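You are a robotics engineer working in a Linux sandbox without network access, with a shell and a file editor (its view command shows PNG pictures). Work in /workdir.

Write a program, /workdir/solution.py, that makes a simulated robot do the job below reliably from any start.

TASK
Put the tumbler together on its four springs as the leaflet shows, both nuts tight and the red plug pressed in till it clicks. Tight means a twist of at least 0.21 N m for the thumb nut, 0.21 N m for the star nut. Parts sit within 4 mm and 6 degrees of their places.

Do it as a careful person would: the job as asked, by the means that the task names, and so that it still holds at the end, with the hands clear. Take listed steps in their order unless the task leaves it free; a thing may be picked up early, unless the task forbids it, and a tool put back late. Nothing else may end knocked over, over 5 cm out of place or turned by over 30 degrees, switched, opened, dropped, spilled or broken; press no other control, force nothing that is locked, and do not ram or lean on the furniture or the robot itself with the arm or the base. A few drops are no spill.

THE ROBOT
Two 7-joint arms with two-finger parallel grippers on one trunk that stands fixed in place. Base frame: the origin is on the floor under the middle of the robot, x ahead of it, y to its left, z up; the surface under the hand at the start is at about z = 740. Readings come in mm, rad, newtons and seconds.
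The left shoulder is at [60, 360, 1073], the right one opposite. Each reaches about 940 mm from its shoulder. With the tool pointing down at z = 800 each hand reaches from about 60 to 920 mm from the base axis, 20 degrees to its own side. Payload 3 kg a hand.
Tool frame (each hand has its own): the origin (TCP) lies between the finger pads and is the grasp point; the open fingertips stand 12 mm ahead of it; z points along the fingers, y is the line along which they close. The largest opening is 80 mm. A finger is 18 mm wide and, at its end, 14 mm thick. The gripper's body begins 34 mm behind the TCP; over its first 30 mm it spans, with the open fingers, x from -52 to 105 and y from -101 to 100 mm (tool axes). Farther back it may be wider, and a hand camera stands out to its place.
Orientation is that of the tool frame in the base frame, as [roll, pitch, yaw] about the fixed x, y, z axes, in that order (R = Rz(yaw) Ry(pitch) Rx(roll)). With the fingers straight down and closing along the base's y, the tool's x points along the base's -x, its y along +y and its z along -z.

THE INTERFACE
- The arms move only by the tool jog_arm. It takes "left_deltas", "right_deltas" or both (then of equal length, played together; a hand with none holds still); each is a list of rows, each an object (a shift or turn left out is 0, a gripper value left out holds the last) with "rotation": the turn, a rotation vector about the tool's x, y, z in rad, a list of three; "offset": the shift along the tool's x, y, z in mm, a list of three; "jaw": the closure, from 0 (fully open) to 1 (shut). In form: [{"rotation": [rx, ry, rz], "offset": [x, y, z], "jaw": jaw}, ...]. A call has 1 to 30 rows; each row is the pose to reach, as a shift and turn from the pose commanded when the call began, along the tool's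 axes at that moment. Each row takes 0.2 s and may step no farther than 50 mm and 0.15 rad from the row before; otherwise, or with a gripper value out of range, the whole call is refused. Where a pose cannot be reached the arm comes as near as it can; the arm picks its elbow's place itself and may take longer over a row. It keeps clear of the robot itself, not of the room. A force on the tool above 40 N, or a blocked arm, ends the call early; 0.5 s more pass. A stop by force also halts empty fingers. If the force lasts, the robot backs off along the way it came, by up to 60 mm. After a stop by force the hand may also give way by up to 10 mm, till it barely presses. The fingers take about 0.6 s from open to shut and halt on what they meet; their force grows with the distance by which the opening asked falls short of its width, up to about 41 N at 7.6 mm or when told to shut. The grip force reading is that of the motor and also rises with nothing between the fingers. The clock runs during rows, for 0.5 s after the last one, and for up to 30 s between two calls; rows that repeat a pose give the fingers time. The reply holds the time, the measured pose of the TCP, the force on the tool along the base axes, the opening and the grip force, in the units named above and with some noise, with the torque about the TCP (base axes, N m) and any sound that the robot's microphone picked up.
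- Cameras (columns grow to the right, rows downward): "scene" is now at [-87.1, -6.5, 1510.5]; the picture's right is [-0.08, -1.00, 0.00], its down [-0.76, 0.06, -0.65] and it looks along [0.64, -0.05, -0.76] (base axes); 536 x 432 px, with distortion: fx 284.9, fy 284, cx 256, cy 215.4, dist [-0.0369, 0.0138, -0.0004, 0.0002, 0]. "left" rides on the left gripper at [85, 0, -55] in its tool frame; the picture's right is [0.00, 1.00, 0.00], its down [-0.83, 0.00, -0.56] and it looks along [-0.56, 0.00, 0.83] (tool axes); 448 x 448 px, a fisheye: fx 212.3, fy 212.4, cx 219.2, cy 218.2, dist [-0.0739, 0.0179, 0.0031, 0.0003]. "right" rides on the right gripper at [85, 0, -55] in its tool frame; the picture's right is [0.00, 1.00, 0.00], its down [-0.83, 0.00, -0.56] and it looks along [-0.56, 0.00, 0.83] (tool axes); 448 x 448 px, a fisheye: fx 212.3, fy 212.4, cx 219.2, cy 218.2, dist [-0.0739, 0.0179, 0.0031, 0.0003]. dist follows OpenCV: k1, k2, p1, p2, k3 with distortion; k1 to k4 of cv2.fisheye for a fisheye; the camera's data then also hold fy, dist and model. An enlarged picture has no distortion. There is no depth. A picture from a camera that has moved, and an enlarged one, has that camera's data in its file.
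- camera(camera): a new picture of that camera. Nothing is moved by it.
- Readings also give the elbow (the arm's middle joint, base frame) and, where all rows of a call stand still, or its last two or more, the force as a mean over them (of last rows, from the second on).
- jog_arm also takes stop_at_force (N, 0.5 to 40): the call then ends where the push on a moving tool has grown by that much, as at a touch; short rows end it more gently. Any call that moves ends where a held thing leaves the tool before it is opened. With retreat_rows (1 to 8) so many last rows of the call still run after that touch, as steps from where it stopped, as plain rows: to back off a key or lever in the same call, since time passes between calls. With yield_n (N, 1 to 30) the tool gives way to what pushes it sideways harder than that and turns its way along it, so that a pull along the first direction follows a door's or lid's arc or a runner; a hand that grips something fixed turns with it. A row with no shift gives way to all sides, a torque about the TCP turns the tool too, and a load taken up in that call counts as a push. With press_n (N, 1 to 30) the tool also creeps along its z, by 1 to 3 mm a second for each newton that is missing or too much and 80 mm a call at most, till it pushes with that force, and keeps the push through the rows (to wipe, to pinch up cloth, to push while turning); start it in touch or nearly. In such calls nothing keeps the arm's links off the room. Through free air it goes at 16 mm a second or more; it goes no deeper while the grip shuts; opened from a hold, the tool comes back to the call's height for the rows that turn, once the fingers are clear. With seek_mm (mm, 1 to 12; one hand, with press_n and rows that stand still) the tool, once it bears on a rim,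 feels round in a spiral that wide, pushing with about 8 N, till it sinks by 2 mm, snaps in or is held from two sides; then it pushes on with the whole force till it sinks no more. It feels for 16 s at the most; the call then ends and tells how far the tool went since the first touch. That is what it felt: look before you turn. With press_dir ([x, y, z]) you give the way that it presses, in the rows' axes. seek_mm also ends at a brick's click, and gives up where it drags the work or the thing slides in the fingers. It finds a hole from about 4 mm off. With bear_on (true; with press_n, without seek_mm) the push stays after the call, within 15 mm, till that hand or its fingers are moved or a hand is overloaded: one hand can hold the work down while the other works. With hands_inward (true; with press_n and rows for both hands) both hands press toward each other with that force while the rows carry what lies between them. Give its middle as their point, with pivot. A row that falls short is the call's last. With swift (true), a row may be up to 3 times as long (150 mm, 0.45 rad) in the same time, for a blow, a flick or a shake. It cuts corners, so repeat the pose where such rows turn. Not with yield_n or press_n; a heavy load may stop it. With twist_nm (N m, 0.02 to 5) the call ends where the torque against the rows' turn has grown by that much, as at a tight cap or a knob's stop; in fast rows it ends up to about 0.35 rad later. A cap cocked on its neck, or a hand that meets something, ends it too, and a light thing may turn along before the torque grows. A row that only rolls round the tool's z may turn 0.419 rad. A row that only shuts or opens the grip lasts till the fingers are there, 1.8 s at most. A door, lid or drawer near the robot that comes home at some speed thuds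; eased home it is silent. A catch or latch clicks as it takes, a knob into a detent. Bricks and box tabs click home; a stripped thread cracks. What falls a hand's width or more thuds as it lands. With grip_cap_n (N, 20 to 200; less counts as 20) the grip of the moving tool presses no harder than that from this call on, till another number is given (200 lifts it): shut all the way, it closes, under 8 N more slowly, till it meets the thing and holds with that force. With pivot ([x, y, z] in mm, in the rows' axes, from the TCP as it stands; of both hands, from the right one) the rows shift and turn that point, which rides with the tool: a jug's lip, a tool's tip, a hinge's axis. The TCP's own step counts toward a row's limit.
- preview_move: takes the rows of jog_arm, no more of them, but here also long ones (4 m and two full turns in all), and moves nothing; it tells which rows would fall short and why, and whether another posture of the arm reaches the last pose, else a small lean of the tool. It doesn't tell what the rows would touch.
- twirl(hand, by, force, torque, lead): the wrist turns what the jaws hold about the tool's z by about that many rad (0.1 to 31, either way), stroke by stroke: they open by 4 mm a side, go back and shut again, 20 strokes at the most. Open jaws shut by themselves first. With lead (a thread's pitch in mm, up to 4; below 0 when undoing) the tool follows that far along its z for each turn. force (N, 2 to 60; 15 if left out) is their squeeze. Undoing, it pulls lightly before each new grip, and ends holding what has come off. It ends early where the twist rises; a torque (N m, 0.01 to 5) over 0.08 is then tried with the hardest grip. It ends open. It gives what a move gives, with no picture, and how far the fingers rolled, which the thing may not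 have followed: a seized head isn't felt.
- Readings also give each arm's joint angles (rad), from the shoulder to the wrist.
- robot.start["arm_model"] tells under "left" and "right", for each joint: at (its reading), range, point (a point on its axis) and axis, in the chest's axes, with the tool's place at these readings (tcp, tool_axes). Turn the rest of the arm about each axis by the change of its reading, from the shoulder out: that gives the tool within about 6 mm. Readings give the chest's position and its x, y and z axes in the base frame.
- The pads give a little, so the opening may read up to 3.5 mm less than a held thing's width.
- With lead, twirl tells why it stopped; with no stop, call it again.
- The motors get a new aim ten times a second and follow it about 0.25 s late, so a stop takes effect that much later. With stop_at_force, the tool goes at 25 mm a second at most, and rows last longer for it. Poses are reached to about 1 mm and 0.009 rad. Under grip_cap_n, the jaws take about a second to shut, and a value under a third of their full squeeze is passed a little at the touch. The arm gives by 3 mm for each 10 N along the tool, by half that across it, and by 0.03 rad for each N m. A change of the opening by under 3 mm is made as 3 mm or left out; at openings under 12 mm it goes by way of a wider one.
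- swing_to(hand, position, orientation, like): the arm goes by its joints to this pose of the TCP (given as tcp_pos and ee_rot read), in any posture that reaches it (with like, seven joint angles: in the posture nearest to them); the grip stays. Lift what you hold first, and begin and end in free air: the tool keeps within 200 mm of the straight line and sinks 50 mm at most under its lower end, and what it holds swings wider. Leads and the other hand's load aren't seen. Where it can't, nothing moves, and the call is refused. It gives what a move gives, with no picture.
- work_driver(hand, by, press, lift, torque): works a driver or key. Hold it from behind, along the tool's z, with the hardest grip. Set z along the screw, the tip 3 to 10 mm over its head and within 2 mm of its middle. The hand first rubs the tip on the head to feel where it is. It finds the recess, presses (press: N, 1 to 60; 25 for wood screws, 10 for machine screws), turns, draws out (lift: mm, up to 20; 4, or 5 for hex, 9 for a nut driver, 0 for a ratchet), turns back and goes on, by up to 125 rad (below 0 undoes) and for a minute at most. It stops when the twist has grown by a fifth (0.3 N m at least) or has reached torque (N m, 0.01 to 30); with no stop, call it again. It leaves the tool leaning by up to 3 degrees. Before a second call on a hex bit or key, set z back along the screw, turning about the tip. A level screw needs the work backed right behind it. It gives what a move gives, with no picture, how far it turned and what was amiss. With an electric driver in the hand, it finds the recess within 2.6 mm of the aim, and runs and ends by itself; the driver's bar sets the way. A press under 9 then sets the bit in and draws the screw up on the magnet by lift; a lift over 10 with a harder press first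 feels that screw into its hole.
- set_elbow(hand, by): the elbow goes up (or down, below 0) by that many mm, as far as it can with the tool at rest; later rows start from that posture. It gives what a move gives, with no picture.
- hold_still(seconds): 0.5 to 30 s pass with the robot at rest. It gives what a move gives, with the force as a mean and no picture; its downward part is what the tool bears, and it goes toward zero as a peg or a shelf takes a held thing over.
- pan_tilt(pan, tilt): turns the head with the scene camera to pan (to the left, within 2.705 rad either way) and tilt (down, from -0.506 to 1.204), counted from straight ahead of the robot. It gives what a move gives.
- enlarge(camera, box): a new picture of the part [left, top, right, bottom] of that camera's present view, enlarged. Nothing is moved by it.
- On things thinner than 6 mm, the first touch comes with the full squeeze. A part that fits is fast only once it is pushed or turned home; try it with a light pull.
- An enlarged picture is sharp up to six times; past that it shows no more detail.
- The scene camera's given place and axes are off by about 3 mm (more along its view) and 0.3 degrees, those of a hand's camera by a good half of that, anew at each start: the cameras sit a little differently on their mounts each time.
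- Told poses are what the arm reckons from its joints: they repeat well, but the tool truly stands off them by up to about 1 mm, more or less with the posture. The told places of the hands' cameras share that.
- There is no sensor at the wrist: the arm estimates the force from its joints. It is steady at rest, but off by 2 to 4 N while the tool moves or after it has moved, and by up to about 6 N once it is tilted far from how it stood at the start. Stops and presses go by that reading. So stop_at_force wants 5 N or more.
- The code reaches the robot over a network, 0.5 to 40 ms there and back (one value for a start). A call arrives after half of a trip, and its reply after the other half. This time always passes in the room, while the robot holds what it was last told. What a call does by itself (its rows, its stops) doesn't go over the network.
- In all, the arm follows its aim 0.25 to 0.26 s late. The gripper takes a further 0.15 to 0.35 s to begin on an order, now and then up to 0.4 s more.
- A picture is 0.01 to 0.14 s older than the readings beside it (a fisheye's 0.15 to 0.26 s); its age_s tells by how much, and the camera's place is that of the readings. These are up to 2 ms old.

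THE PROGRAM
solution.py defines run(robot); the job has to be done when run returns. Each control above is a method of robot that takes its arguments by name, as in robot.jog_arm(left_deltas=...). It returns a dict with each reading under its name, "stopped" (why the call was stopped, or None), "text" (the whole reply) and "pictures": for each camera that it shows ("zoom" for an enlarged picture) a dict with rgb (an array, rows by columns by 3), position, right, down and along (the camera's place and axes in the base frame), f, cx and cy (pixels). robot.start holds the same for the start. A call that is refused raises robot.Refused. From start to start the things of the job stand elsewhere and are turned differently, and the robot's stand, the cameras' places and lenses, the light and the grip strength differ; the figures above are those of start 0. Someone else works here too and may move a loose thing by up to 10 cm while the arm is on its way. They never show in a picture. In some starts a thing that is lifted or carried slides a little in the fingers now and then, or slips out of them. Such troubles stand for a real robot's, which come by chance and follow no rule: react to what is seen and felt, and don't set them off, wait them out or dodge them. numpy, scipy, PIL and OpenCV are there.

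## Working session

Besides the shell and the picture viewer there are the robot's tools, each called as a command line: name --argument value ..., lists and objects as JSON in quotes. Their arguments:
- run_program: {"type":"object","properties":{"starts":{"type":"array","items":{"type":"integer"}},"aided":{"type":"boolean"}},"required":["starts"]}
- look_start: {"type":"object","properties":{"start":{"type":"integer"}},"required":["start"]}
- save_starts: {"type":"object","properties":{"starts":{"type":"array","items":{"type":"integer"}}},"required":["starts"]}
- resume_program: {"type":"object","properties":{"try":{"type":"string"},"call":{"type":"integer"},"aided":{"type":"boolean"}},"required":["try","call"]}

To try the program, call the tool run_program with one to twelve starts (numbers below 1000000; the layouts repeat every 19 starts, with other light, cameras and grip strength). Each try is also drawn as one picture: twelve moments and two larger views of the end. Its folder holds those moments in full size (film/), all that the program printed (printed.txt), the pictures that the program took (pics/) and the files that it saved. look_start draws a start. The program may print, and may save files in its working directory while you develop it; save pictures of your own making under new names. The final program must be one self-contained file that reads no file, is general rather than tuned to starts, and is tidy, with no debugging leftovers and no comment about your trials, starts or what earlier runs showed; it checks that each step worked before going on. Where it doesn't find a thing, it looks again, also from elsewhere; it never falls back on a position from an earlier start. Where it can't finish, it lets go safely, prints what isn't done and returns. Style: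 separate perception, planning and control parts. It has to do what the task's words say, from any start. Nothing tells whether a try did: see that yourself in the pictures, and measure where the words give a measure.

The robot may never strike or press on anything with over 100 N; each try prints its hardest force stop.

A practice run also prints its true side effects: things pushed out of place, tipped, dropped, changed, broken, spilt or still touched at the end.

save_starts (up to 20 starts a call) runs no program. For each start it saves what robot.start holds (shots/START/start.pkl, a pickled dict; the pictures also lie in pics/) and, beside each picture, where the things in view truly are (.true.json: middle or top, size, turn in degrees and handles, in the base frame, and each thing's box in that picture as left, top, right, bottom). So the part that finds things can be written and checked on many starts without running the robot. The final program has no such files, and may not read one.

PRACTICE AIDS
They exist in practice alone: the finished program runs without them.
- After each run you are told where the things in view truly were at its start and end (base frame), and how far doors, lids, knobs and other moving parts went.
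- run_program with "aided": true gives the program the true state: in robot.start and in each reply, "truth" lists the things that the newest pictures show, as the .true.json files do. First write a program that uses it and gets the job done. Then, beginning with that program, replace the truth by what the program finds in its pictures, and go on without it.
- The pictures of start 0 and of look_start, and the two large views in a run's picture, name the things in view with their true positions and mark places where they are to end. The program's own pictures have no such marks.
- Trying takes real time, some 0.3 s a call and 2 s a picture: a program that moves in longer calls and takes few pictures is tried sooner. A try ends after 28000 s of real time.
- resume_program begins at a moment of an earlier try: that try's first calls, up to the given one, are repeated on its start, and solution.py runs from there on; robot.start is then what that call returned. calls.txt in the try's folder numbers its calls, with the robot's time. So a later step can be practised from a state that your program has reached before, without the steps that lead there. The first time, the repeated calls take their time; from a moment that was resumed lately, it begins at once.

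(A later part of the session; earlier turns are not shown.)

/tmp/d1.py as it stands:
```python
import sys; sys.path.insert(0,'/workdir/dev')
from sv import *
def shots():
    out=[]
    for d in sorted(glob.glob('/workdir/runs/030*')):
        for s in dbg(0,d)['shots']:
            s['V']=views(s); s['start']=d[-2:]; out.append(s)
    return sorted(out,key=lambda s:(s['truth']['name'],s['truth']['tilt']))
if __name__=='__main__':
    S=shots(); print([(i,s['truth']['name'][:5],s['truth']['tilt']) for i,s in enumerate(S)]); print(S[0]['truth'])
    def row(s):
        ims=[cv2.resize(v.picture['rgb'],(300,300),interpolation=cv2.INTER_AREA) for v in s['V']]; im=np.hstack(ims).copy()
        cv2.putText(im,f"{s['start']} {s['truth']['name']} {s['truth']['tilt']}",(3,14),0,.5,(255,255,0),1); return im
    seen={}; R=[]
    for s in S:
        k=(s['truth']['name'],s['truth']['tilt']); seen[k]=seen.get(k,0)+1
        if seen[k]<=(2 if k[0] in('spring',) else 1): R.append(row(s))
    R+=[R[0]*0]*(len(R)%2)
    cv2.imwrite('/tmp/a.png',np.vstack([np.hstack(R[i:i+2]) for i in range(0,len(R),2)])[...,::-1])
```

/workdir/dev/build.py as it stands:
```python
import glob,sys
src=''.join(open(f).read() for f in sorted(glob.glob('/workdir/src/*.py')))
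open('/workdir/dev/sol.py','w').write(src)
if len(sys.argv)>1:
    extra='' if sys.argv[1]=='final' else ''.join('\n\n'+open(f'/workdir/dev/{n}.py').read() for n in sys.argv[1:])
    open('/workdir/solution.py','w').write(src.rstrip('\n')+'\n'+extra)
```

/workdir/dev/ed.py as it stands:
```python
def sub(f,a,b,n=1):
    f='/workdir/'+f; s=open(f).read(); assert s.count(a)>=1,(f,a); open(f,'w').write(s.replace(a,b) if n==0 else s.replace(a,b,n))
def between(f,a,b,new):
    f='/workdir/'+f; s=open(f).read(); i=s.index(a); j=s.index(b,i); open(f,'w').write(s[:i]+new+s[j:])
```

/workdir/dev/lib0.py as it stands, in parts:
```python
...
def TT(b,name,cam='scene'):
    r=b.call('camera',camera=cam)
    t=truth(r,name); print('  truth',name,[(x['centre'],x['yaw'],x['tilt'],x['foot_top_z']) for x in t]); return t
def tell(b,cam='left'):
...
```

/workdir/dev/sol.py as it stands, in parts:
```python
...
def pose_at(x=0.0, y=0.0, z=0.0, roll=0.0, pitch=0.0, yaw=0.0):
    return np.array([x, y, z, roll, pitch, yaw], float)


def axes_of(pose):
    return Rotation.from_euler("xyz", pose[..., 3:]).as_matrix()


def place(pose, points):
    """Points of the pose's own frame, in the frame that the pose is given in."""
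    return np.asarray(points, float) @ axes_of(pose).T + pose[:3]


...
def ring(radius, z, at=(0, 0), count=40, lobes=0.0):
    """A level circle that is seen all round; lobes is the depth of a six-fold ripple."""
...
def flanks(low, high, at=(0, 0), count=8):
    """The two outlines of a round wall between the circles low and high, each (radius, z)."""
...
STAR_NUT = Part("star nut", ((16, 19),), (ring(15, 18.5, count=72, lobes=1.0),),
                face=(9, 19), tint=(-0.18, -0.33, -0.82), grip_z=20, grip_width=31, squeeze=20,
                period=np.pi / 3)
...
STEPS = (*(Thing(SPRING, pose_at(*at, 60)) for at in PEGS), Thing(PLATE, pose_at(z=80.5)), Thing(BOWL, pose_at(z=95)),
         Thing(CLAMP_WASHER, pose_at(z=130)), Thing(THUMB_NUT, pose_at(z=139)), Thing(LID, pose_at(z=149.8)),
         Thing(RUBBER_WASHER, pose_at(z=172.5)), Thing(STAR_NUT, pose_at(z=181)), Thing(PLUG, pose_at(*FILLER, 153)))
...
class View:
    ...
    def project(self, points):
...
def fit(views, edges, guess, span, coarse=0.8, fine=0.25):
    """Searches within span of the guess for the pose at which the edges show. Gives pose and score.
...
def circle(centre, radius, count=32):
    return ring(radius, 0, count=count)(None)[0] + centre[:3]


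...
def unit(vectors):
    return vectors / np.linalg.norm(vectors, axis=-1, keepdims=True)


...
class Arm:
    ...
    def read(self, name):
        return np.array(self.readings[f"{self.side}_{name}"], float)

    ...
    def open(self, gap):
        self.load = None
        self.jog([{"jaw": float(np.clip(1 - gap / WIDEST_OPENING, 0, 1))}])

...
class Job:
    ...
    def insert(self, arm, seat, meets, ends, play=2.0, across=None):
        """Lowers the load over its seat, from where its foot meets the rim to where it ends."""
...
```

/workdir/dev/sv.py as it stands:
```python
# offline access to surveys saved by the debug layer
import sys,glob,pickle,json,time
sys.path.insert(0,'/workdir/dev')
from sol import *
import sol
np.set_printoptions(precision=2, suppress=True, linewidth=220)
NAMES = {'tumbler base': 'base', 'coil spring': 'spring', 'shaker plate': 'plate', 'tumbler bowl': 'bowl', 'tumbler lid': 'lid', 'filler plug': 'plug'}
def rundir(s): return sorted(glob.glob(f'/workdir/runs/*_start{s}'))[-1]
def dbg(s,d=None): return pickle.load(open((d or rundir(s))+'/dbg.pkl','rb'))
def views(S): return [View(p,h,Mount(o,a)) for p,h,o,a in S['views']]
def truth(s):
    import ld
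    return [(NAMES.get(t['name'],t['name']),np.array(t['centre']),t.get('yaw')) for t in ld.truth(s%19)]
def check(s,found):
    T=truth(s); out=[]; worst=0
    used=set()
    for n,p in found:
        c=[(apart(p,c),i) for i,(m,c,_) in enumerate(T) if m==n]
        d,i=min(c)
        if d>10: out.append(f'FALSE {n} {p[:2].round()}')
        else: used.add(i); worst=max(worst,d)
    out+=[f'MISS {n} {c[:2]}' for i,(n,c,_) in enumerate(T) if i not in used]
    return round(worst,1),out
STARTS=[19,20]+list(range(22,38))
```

View /tmp/a.png

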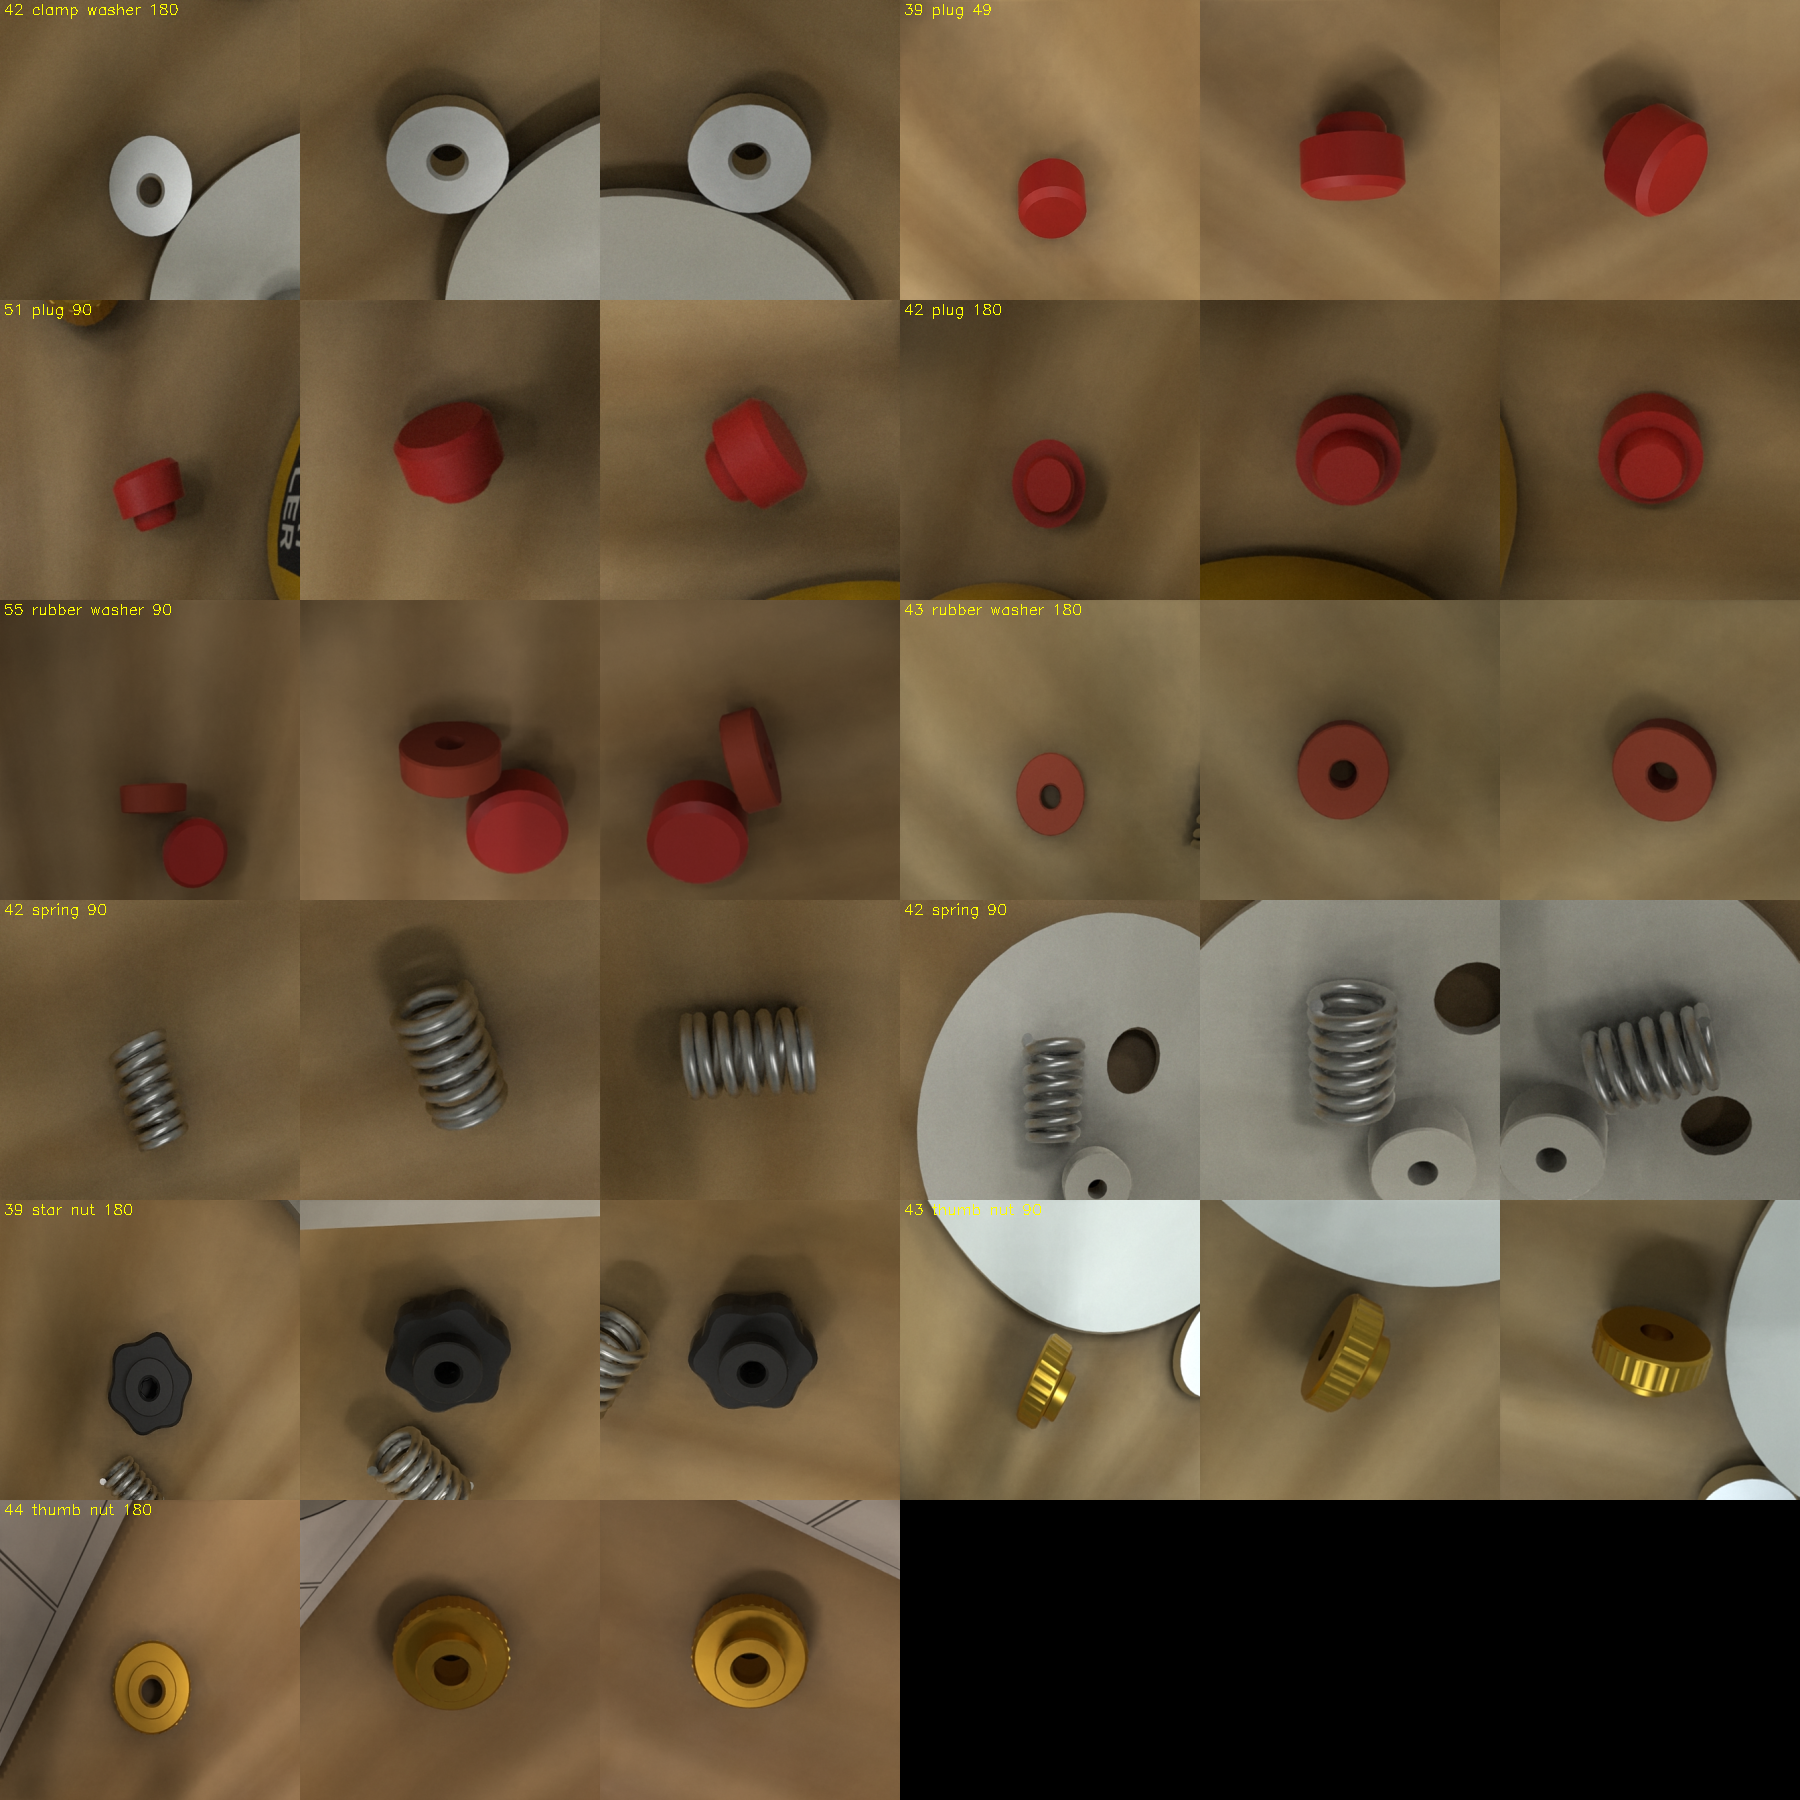

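```bash
cd /workdir; for d in runs/0*; do if [ -f $d/log.txt ] && grep -q "SLIP" $d/log.txt; then echo "== $d picks=$(grep -c '>> pick' $d/log.txt)"; awk '/>> pick/{n++; p=$0} /SLIP/{print n, substr(p,1,60), "::", substr($0,1,110)}' $d/log.txt; fi; done; ls runs | sed 's/_start.*//' | uniq -c | tail -12
```

```text
== runs/029_start49 picks=19
8 #375 >> pick left ('plate', array([825.21, 199.34, 740.5 ,   :: #391 SLIP send<find_plate_pegs<fit_plate [825.5, 199.4, 1013.0]
10 #475 >> pick left ('bowl', array([623.9 , 236.48, 740.5 ,    :: #493 SLIP send<look_down_on<aim_at [569.9, 274.5, 953.9]
== runs/029_start52 picks=19
5 #281 >> pick left ('plate', array([704.03, 168.46, 740.3 ,   :: #295 SLIP send<find_plate_pegs<fit_plate [704.6, 168.7, 1078.8]
== runs/029_start57 picks=11
4 #252 >> pick right ('spring', array([ 640.82, -325.81,  740. :: #268 SLIP send<look_down_on<aim_at [639.9, -326.3, 876.2]
== runs/030_start46 picks=10
8 #298 >> pick right ('lid', array([ 482.42, -184.37,  740.8 , :: #320 SLIP run<<module><_run_code [483.1, -184.7, 866.0]
== runs/030_start48 picks=10
6 #297 >> pick right ('star nut', array([ 795.93, -101.77,  74 :: #314 SLIP pick<run<<module> [797.6, -104.3, 786.6]
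     12 019
      1 020
      6 021
      1 022
      1 023
      8 024
      1 025
      1 026
      1 027
     12 028
     12 029
     10 030
```

```bash
cd /workdir; for d in runs/0*; do if [ -f $d/log.txt ] && grep -q -E "slipped|left the tool" $d/log.txt; then echo "== $d picks=$(grep -c '>> pick' $d/log.txt)"; awk '/>> pick/{n++; p=$0} /slipped/{print n, substr(p,1,50), "::", substr($0,1,110)}' $d/log.txt | uniq | head -6; fi; done; grep -l "slipped" runs/*/printed.txt
```

```text
== runs/021_start38 picks=6
3 #223 >> pick right ('spring', array([ 669.54, -228 :: #241 MISHAP fit_next the spring slipped out of the fingers
4 #302 >> pick right ('spring', array([ 668.56, -228 :: #321 MISHAP put_aside the spring slipped out of the fingers
== runs/029_start49 picks=19
8 #375 >> pick left ('plate', array([825.21, 199.34, :: #391 MISHAP fit_next the plate slipped out of the fingers
10 #475 >> pick left ('bowl', array([623.9 , 236.48,  :: #493 MISHAP fit_next the bowl slipped out of the fingers
== runs/029_start52 picks=19
5 #281 >> pick left ('plate', array([704.03, 168.46, :: #295 MISHAP fit_next the plate slipped out of the fingers
== runs/029_start54 picks=11
11 #712 >> pick left ('bowl', array([429.88, 111.54,  :: #731 MISHAP fit_next the bowl slipped out of the fingers
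== runs/029_start57 picks=11
4 #252 >> pick right ('spring', array([ 640.82, -325 :: #268 MISHAP fit_next the spring slipped out of the fingers
== runs/030_start46 picks=10
== runs/030_start48 picks=10
6 #297 >> pick right ('star nut', array([ 795.93, -1 :: #314 MISHAP pick the star nut slipped out of the fingers
runs/021_start38/printed.txt
runs/029_start49/printed.txt
runs/029_start52/printed.txt
runs/029_start54/printed.txt
runs/029_start57/printed.txt
runs/030_start46/printed.txt
runs/030_start48/printed.txt
```

```bash
cd /workdir; cat /tmp/k1.py; cat /tmp/k2.py; cat /tmp/t9.py; cat /tmp/t11.py; cp -r src /tmp/src_030
```

```text
import sys; sys.path.insert(0,'/workdir/dev')
from sv import *
from scipy.spatial.transform import Rotation as R
S=pickle.load(open('/workdir/shots/54/start.pkl','rb'))
def fk(side,q):
    m=S['arm_model'][side]; P=np.array(m['point']+[m['tcp']],float); A=np.array(m['axis'],float); T=np.array(m['tool_axes']).T.copy()
    for j in range(7):
        r=R.from_rotvec(A[j]/np.linalg.norm(A[j])*(q[j]-m['at'][j])).as_matrix(); c=P[j].copy()
        P[j+1:]=(P[j+1:]-c)@r.T+c; A[j+1:]=A[j+1:]@r.T; T=r@T
    return P+[0,0,1073],A,T
def solve(side,pos,rot,known):
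    Rm=R.from_euler('xyz',rot).as_matrix()
    def e(q):
        P,A,T=fk(side,q); return np.r_[P[-1]-pos,200*R.from_matrix(T.T@Rm).as_rotvec(),[30*(q[k]-v) for k,v in known.items()]]
    r=optimize.least_squares(e,[0,.8,0,1.2,0,1.2,known[6]]); return r.x,r.cost
if __name__=='__main__':
  for side,pos,rot,known,obs in (('right',[757.0,-92.7,819.8],[-3.04,-0.29,-0.44],{0:-.06,1:.93,2:.54,6:-1.77},[594,-102,933]),
        ('right',[759.7,-90.2,822.6],[-3.03,-0.3,-0.45],{0:-.05,1:.93,2:.53,6:-1.76},[594,-102,933]),
        ('left',[855.1,77.8,772.4],[3.13,-.56,.09],{6:-2.449,2:0},None),('left',[855.1,77.8,772.4],[3.13,-.56,.09],{6:-2.449,2:.5},None),('left',[855.1,77.8,772.4],[3.13,-.56,.09],{6:-2.449,2:-.5},None)):
    q,c=solve(side,pos,rot,known); P,A,T=fk(side,q); print(side,q,c,'\n elbow',P[3],'wrist',P[4],'flange',P[6],'ax5',A[4],'ax6',A[5],'tool z',T[:,2])
    if obs is None: obs=[t[1] for t in truth(41) if t[0]=='plate'][0]+[0,0,56]; print(obs)
    d=np.array(obs)-P[4]; print(' obstacle along',d@-A[4],'ax6',d@A[5],'down',d@np.cross(A[4],A[5]))
  print(truth(41))
exec(open('/tmp/k1.py').read().split("if __name__")[0])
for side,pos,rot,known,obs in (('right',[757.0,-92.7,819.8],[-3.04,-0.29,-0.44],{0:-.06,1:.93,2:.54,6:-1.77},[594,-102,933]),('left',[855.1,77.8,772.4],[3.13,-.56,.09],{6:-2.449},[660,54,830.5])):
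    q,c=solve(side,pos,rot,known); P,A,T=fk(side,q)
    pose=np.r_[pos,R.from_matrix(T@TOOL_AXES).as_euler('xyz')]
    sw=swivel_of(side,pose,P[3]); print(q,c,'swivel',sw,'wrist',P[4],'ax',A[4],A[5])
    for s in (sw,-.6,-.3,0,.3,.6):
        F=forearm_points(side,pose[None],s)[0]
        near=np.hypot(*(F[:,:2]-obs[:2]).T)<12
        i=np.argmin(np.abs(FOREARM[:,:2]).sum(1))
        print(round(s,2),'clearance',(F[near,2].min()-obs[2]) if near.any() else None, F[i], 'dist',np.linalg.norm(F-obs,axis=1).min().round(1))
print(len(FOREARM))
import sys; sys.path.insert(0,'/workdir/dev')
from sv import *
PARTS={p.name:p for p in [s.part for s in STEPS]}
def world(S,done=0):
    w=World(S['table']); w.base=S['base'].copy(); w.clutter=S['clutter']; w.loose=[Thing(PARTS[n],p.copy()) for n,p in S['loose']]; w.done=done; return w
if __name__=='__main__':
    D=dbg(40,'/workdir/runs/024_start40'); w=world(D['surveys'][1])
    for t in w.loose:
        print(t.part.name,t.pose[:2],[ (round(g.cost,1),g.side) for g in [plan_grasp(w.relief(t,st),t,ways_for(t.part),{'left':0,'right':0}) for st in (0,1,2,3,TURN_OF[t.part])]])
    H=w.relief().tops; im=cv2.applyColorMap(np.clip((H-740)*1.0,0,255).astype(np.uint8),cv2.COLORMAP_TURBO); im[H==0]=255
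    cv2.imwrite('/tmp/m.png',cv2.resize(im[::-1,::-1][:300,130:530],None,fx=2.5,fy=2.5,interpolation=0))
exec(open('/tmp/t9.py').read().split("if __name__")[0])
seen=set()
for d in sorted(glob.glob('/workdir/runs/029*')+glob.glob('/workdir/runs/024*')):
    s=int(d.split('start')[1])
    if s%19 in seen: continue
    seen.add(s%19); D=dbg(0,d); w=world(D['surveys'][0 if s in(47,56) else 1]); t0=time.time(); out=[]
    for t in w.loose:
        c=[plan_grasp(w.relief(t,st),t,ways_for(t.part),{'left':0,'right':0}).cost for st in (0,TURN_OF[t.part])]
        if max(c)>6.5: out.append(f'{t.part.name[:5]}({t.pose[0]:.0f},{t.pose[1]:.0f}) {c[0]:.1f}>{c[1]:.1f}')
    print(s,s%19,round(time.time()-t0),'s',' | '.join(out),flush=True)
```

```bash
cd /workdir; cat > /tmp/f1.py <<'EOF'
exec(open('/tmp/d1.py').read().split("if __name__")[0])
from dataclasses import replace
PROF={'spring':(((9.4,0),(9.4,30)),7.0,(90,)),
 'clamp washer':(((16.1,0),(16.1,6),(4.6,8.7)),4.6,(180,)),
 'thumb nut':(((9,0),(9,5),(15,5),(15,13.7)),4.4,(90,180)),
 'rubber washer':(((12,0),(12,8)),3.6,(90,)),
 'star nut':(((9,0),(9,8),(15,8),(15,18.5)),3.6,(58,90,180)),
 'plug':(((7.3,0),(8.5,6),(12.5,6),(12.5,16.5),(11,18)),0,(49,90,180))}
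PARTS={p.name:p for p in [s.part for s in STEPS]}
def body(profile,bore,frame):
    radii,heights=np.transpose(profile); axes=axes_of(frame)
    edges=[ring(*corner,count=int(3*corner[0])+8) for corner in profile]+[flanks(a,b,count=int((b[1]-a[1])/1.5)) for a,b in zip(profile,profile[1:]) if b[1]-a[1]>3]
    edges+=[ring(bore,z,count=16) for z in heights[[0,-1]] if bore]
    def trace(eye):
        eye=(eye-frame[:3])@axes
        points,tangents=(np.vstack(a) for a in zip(*(e(eye) for e in edges)))
        rays=points+np.array([1,2,4,7,11,16,22])[:,None,None]*unit(eye-points)
        hidden=(np.hypot(rays[...,0],rays[...,1])<np.interp(rays[...,2],heights,radii,0,0)-0.3).any(0)
        return points[~hidden]@axes.T+frame[:3],tangents[~hidden]@axes.T
    return trace
def stance(part,tilt):
    profile,bore,_=PROF[part.name]; t=np.radians(tilt); r,z=np.transpose(profile)
    mid=z[r==r.max()].mean()
    frame=pose_at(-mid*np.sin(t),0,np.max(r*np.sin(t)-z*np.cos(t)),pitch=t)
    top=frame[2]+np.max(r*np.sin(t)+z*np.cos(t))
    return replace(part,edges=(body(profile,bore,frame),),period=2*np.pi if 0<tilt<180 else 0,bulk=((part.radius,top),)),frame,tilt
ST={n:[stance(PARTS[n],t) for t in (0,*PROF[n][2])] for n in PROF}
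def ov(view, edges, pose, text, size=300):
    im = view.picture['rgb']; k = size / im.shape[0]
    im = cv2.resize(im, None, fx=k, fy=k, interpolation=cv2.INTER_AREA).copy()
    for u in (view.project(trace(edges, pose, view.origin)[0]) + .5) * k - .5:
        cv2.circle(im, (int(u[0] * 8), int(u[1] * 8)), 5, (0, 255, 0), -1, cv2.LINE_AA, 3)
    cv2.putText(im, text, (2, 12), 0, .42, (255, 255, 0), 1, cv2.LINE_AA)
    return im[:size, :size]
def classify(V,name,guess):
    out=[]
    for p,frame,tilt in ST[name]:
        pose,score=fit(V,p.edges,guess,pose_at(9,9,yaw=p.period/2),coarse=1.2,fine=0.3); out.append((score,tilt,pose,p,frame))
    return out
if __name__=='__main__':
    S=shots(); R=[]; rng=np.random.default_rng(0)
    for s in S:
        t=s['truth']; t0=time.time(); z=s['table']+(9.5 if t['foot_top_z'][0]>745 else 0)
        out=classify(s['V'],t['name'],pose_at(*(t['centre'][:2]+rng.normal(0,3,2)),z)); sc,tilt,pose,p,frame=max(out,key=lambda o:o[0])
        mid=place(pose,place(frame,[0,0,PARTS[t['name']].height/2]))
        print(s['start'],t['name'],t['tilt'],'OK ' if tilt==t['tilt'] else 'BAD',[(o[1],round(o[0],2)) for o in out],mid-t['centre'],f'{time.time()-t0:.1f}s')
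        R.append(np.hstack([ov(v,p.edges,pose,f'{t["name"]} {t["tilt"]}>{tilt}',220) for v in s['V']]))
    R+=[R[0]*0]*(-len(R)%3)
    cv2.imwrite('/tmp/a.png',np.vstack([np.hstack(R[i:i+3]) for i in range(0,len(R),3)])[...,::-1])
EOF
python /tmp/f1.py
```

```text
42 clamp washer 180 OK  [(0, 0.54), (180, 0.79)] [ 0.33  0.1  -0.7 ] 0.2s
43 clamp washer 180 OK  [(0, 0.55), (180, 0.74)] [-0.15  0.01  0.7 ] 0.2s
48 clamp washer 180 OK  [(0, 0.55), (180, 0.79)] [ 0.56 -0.4   0.  ] 0.2s
53 clamp washer 180 OK  [(0, 0.55), (180, 0.77)] [-0.68  0.17 -0.3 ] 0.2s
39 plug 49 OK  [(0, 0.31), (49, 0.51), (90, -1.0), (180, 0.25)] [0.63 0.27 1.01] 0.6s
44 plug 49 OK  [(0, 0.34), (49, 0.5), (90, -1.0), (180, 0.22)] [ 0.21 -0.32  0.91] 0.6s
58 plug 49 OK  [(0, 0.34), (49, 0.5), (90, -1.0), (180, 0.26)] [ 0.59 -0.48  0.91] 0.7s
51 plug 90 BAD [(0, 0.31), (49, 0.3), (90, -1.0), (180, 0.24)] [-0.57  1.71 -3.5 ] 0.6s
42 plug 180 OK  [(0, 0.4), (49, 0.33), (90, -1.0), (180, 0.61)] [-0.6   0.04  0.1 ] 0.7s
55 plug 180 OK  [(0, 0.37), (49, 0.32), (90, -1.0), (180, 0.51)] [ 0.6  -0.48  0.9 ] 0.7s
55 rubber washer 90 BAD [(0, 0.2), (90, -1.0)] [ 0.21 -1.43 -6.1 ] 0.2s
43 rubber washer 180 BAD [(0, 0.64), (90, -1.0)] [0.28 0.32 1.5 ] 0.3s
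42 spring 90 BAD [(0, 0.29), (90, -1.0)] [ 0.59 -2.63  6.35] 0.2s
42 spring 90 BAD [(0, 0.28), (90, -1.0)] [-5.09  0.36 -2.65] 0.2s
43 spring 90 BAD [(0, 0.32), (90, -1.0)] [-0.77  2.48  7.75] 0.2s
48 spring 90 BAD [(0, 0.29), (90, -1.0)] [ 4.74 -2.95  7.05] 0.2s
53 spring 90 BAD [(0, 0.22), (90, -1.0)] [-1.76 -4.91  6.75] 0.2s
53 spring 90 BAD [(0, 0.28), (90, -1.0)] [-1.14 -5.61  6.75] 0.2s
39 star nut 180 OK  [(0, 0.34), (58, 0.27), (90, -1.0), (180, 0.38)] [ 0.41 -0.24  0.6 ] 0.9s
42 star nut 180 OK  [(0, 0.32), (58, 0.28), (90, -1.0), (180, 0.36)] [-1.26 -0.06  0.1 ] 1.0s
43 thumb nut 90 BAD [(0, 0.17), (90, -1.0), (180, 0.18)] [-0.32  0.2  -5.8 ] 0.3s
44 thumb nut 180 OK  [(0, 0.38), (90, -1.0), (180, 0.55)] [-0.16  0.27  0.2 ] 0.2s
48 thumb nut 180 OK  [(0, 0.36), (90, -1.0), (180, 0.56)] [ 0.34 -0.44  0.5 ] 0.2s/workdir/dev/sol.py:312: RuntimeWarning: Mean of empty slice.
  lever = np.linalg.norm(trace(edges, pose_at(), np.array([1.0, 0, 1]))[0], axis=1).mean()
numpy/_core/_methods.py:144: RuntimeWarning: invalid value encountered in scalar divide
  ret = ret.dtype.type(ret / rcount)
/workdir/dev/sol.py:314: RuntimeWarning: invalid value encountered in cast
  counts = np.ceil(span / (1.2 * coarse * unit)).astype(int)
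/workdir/dev/sol.py:316: RuntimeWarning: overflow encountered in scalar multiply
  [np.linspace(-s, s, 2 * n + 1) for s, n in zip(span, counts)], coarse)
```

View /tmp/a.png

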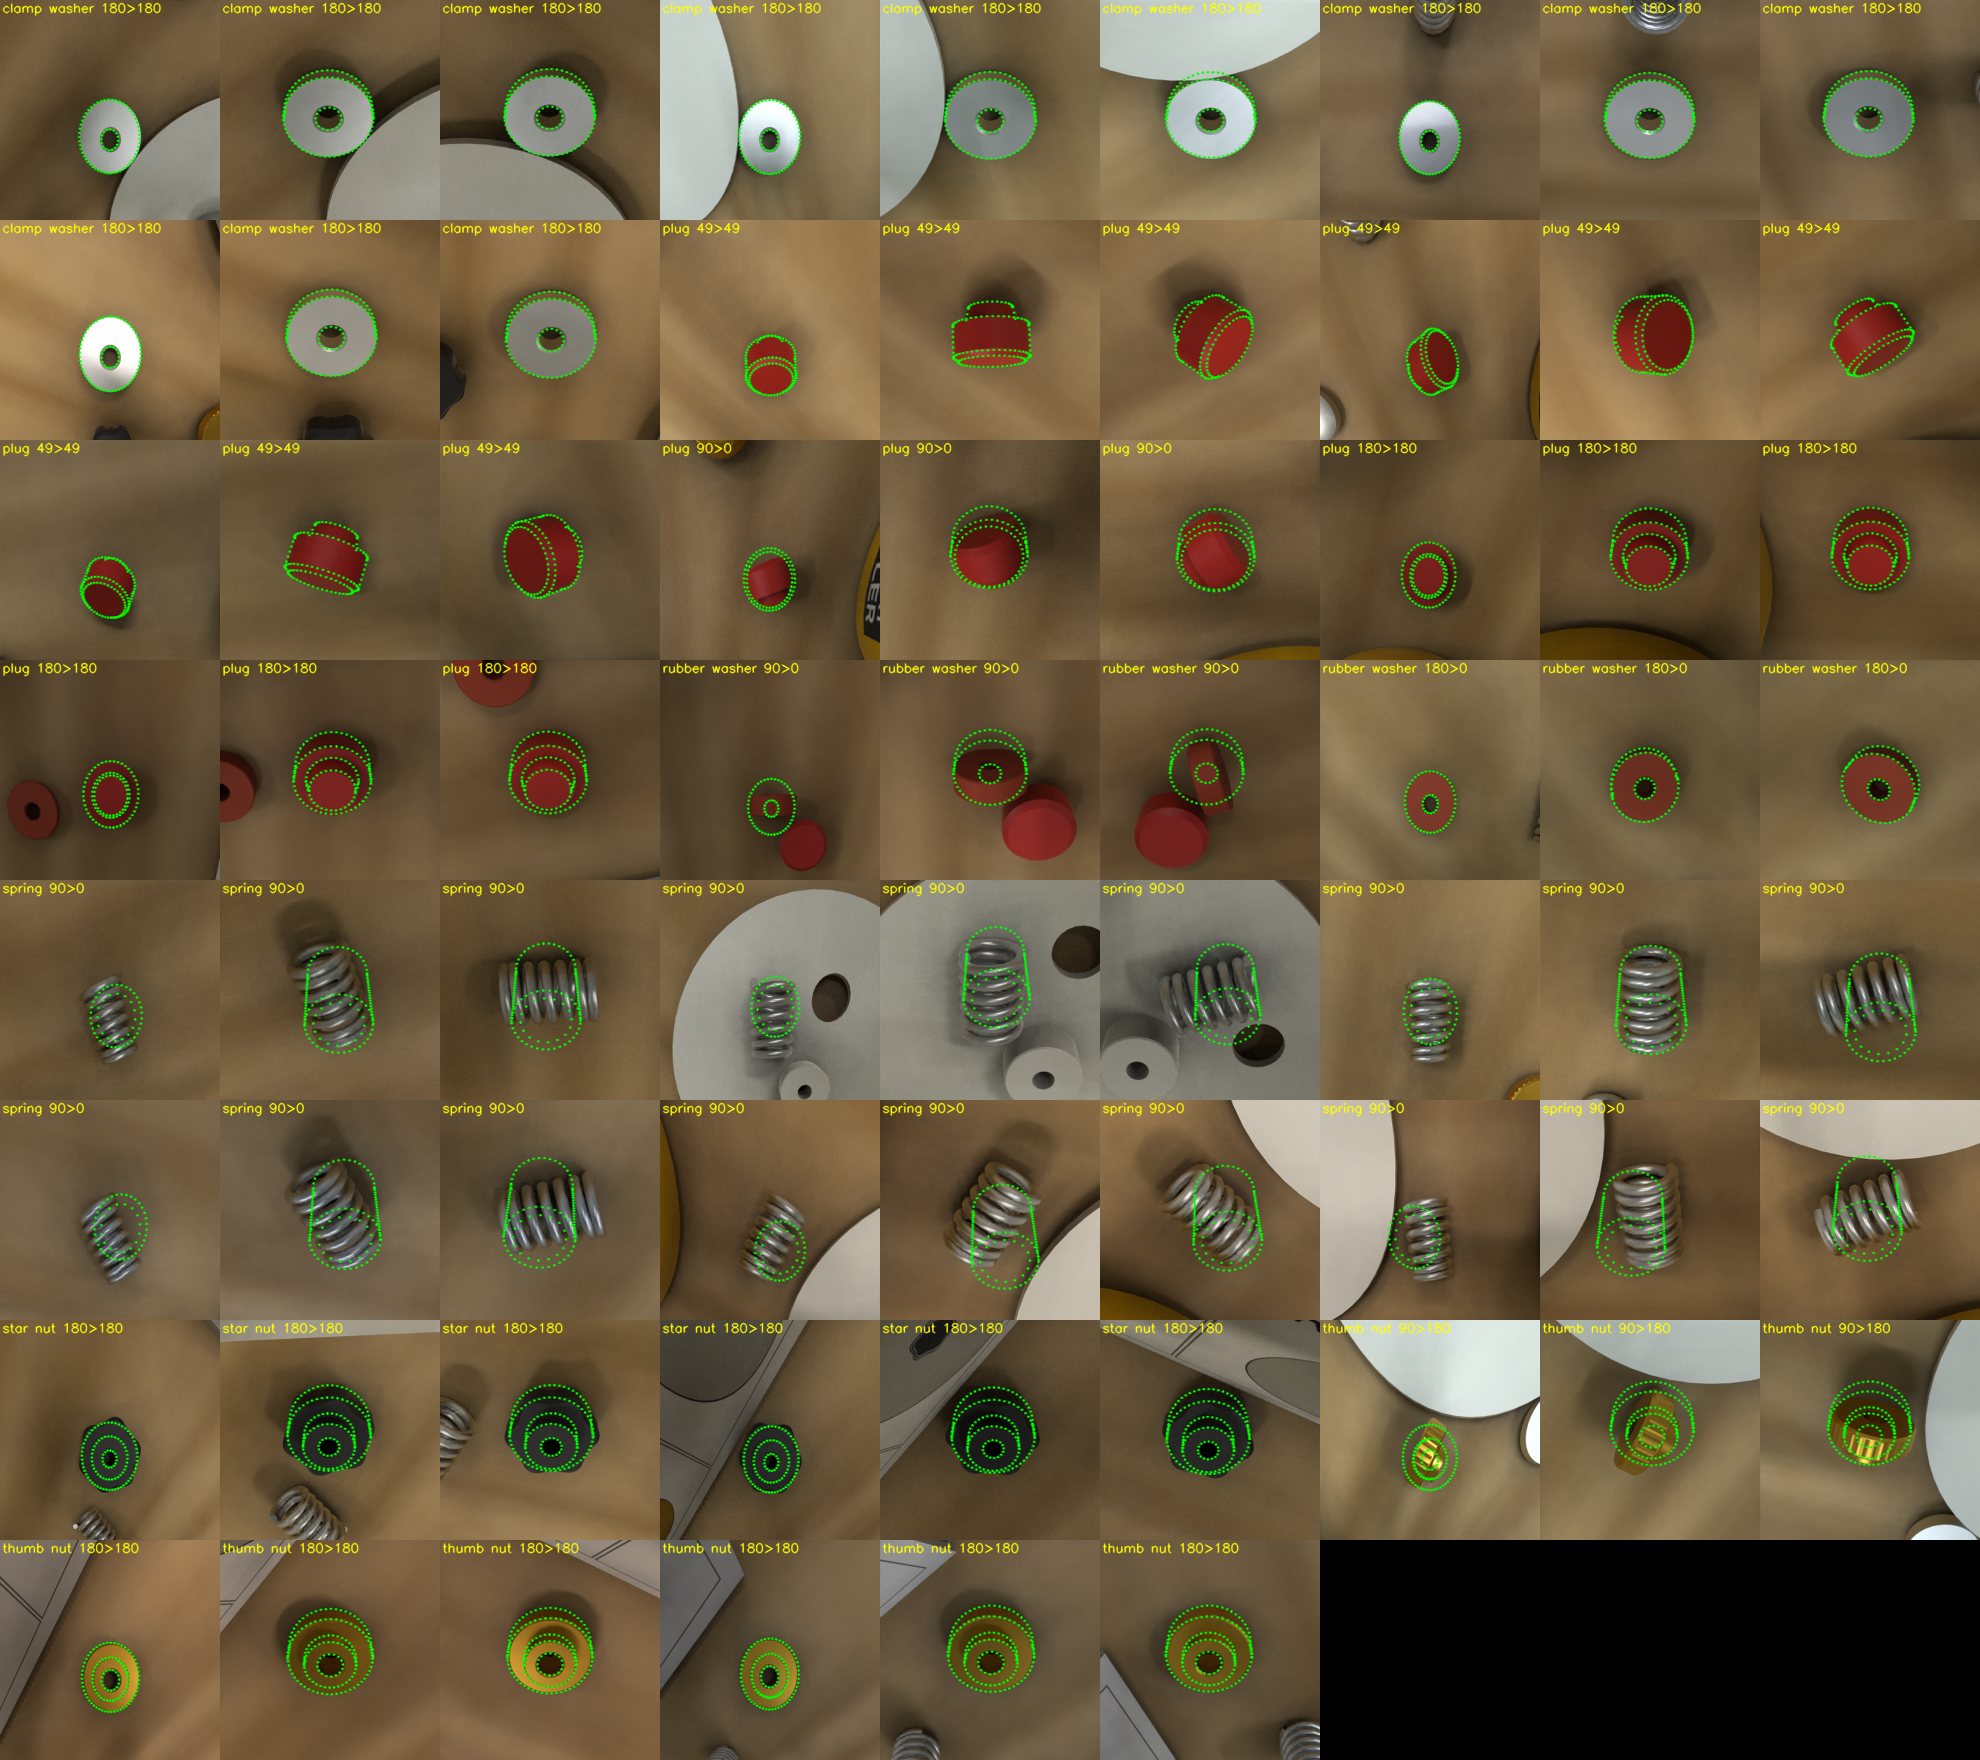

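```bash
cd /workdir; python - <<'EOF'
import sys; sys.path.insert(0,'dev')
from ed import *
sub('src/b_perception.py',"np.array([1.0, 0, 1])","np.full(3, 200.0)")
s=open('/tmp/f1.py').read()
s=s.replace("def body(profile,bore,frame):","def body(profile,bore,frame,lobes=0):").replace("count=int(3*corner[0])+8)","count=int(3*corner[0])+8,lobes=lobes*(corner[0]==radii.max()))")
s=s.replace("radii,0,0)-0.3)","radii,0,0)-0.3-lobes)").replace("body(profile,bore,frame),),period=2*np.pi if 0<tilt<180 else 0","body(profile,bore,frame,1.0*(part is STAR_NUT and tilt in (0,180))),),period=2*np.pi if 0<tilt<180 else part.period")
s=s.replace("        R.append(np.hstack","        if t['tilt']==90 or 'star' in t['name']: R.append(np.hstack")
open('/tmp/f1.py','w').write(s)
EOF
python dev/build.py; python /tmp/f1.py
```

```text
42 clamp washer 180 OK  [(0, 0.54), (180, 0.79)] [ 0.33  0.1  -0.7 ] 0.2s
43 clamp washer 180 OK  [(0, 0.55), (180, 0.74)] [-0.15  0.01  0.7 ] 0.2s
48 clamp washer 180 OK  [(0, 0.55), (180, 0.79)] [ 0.56 -0.4   0.  ] 0.2s
53 clamp washer 180 OK  [(0, 0.55), (180, 0.77)] [-0.68  0.17 -0.3 ] 0.2s
39 plug 49 OK  [(0, 0.31), (49, 0.51), (90, 0.24), (180, 0.25)] [0.67 0.28 1.01] 2.0s
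44 plug 49 OK  [(0, 0.34), (49, 0.5), (90, 0.21), (180, 0.22)] [ 0.21 -0.32  0.91] 1.8s
58 plug 49 OK  [(0, 0.34), (49, 0.5), (90, 0.24), (180, 0.26)] [ 0.59 -0.48  0.91] 1.9s
51 plug 90 OK  [(0, 0.31), (49, 0.3), (90, 0.48), (180, 0.24)] [0.34 0.02 0.  ] 1.9s
42 plug 180 OK  [(0, 0.4), (49, 0.33), (90, 0.25), (180, 0.61)] [-0.6   0.04  0.1 ] 1.9s
55 plug 180 OK  [(0, 0.37), (49, 0.32), (90, 0.2), (180, 0.51)] [ 0.6  -0.48  0.9 ] 2.0s
55 rubber washer 90 OK  [(0, 0.2), (90, 0.49)] [0.36 0.04 1.9 ] 0.7s
43 rubber washer 180 BAD [(0, 0.64), (90, 0.16)] [0.28 0.32 1.5 ] 0.7s
42 spring 90 BAD [(0, 0.29), (90, 0.23)] [ 0.59 -2.63  6.35] 0.9s
42 spring 90 BAD [(0, 0.28), (90, 0.27)] [-5.09  0.36 -2.65] 1.0s
43 spring 90 BAD [(0, 0.32), (90, 0.29)] [-0.77  2.48  7.75] 0.9s
48 spring 90 OK  [(0, 0.29), (90, 0.31)] [1.63 0.23 1.2 ] 1.0s
53 spring 90 OK  [(0, 0.22), (90, 0.28)] [-0.27 -6.98  0.9 ] 0.9s
53 spring 90 BAD [(0, 0.28), (90, 0.25)] [-1.14 -5.61  6.75] 0.8s
39 star nut 180 BAD [(0, 0.37), (58, 0.27), (90, 0.2), (180, 0.34)] [ 0.7  -0.34  1.1 ] 2.7s
42 star nut 180 BAD [(0, 0.38), (58, 0.28), (90, 0.2), (180, 0.34)] [-0.72 -0.31  0.6 ] 2.7s
43 thumb nut 90 OK  [(0, 0.17), (90, 0.38), (180, 0.18)] [0.9  0.01 2.5 ] 1.2s
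44 thumb nut 180 OK  [(0, 0.38), (90, 0.18), (180, 0.55)] [-0.16  0.27  0.2 ] 1.2s
48 thumb nut 180 OK  [(0, 0.36), (90, 0.16), (180, 0.56)] [ 0.34 -0.44  0.5 ] 1.2s
```

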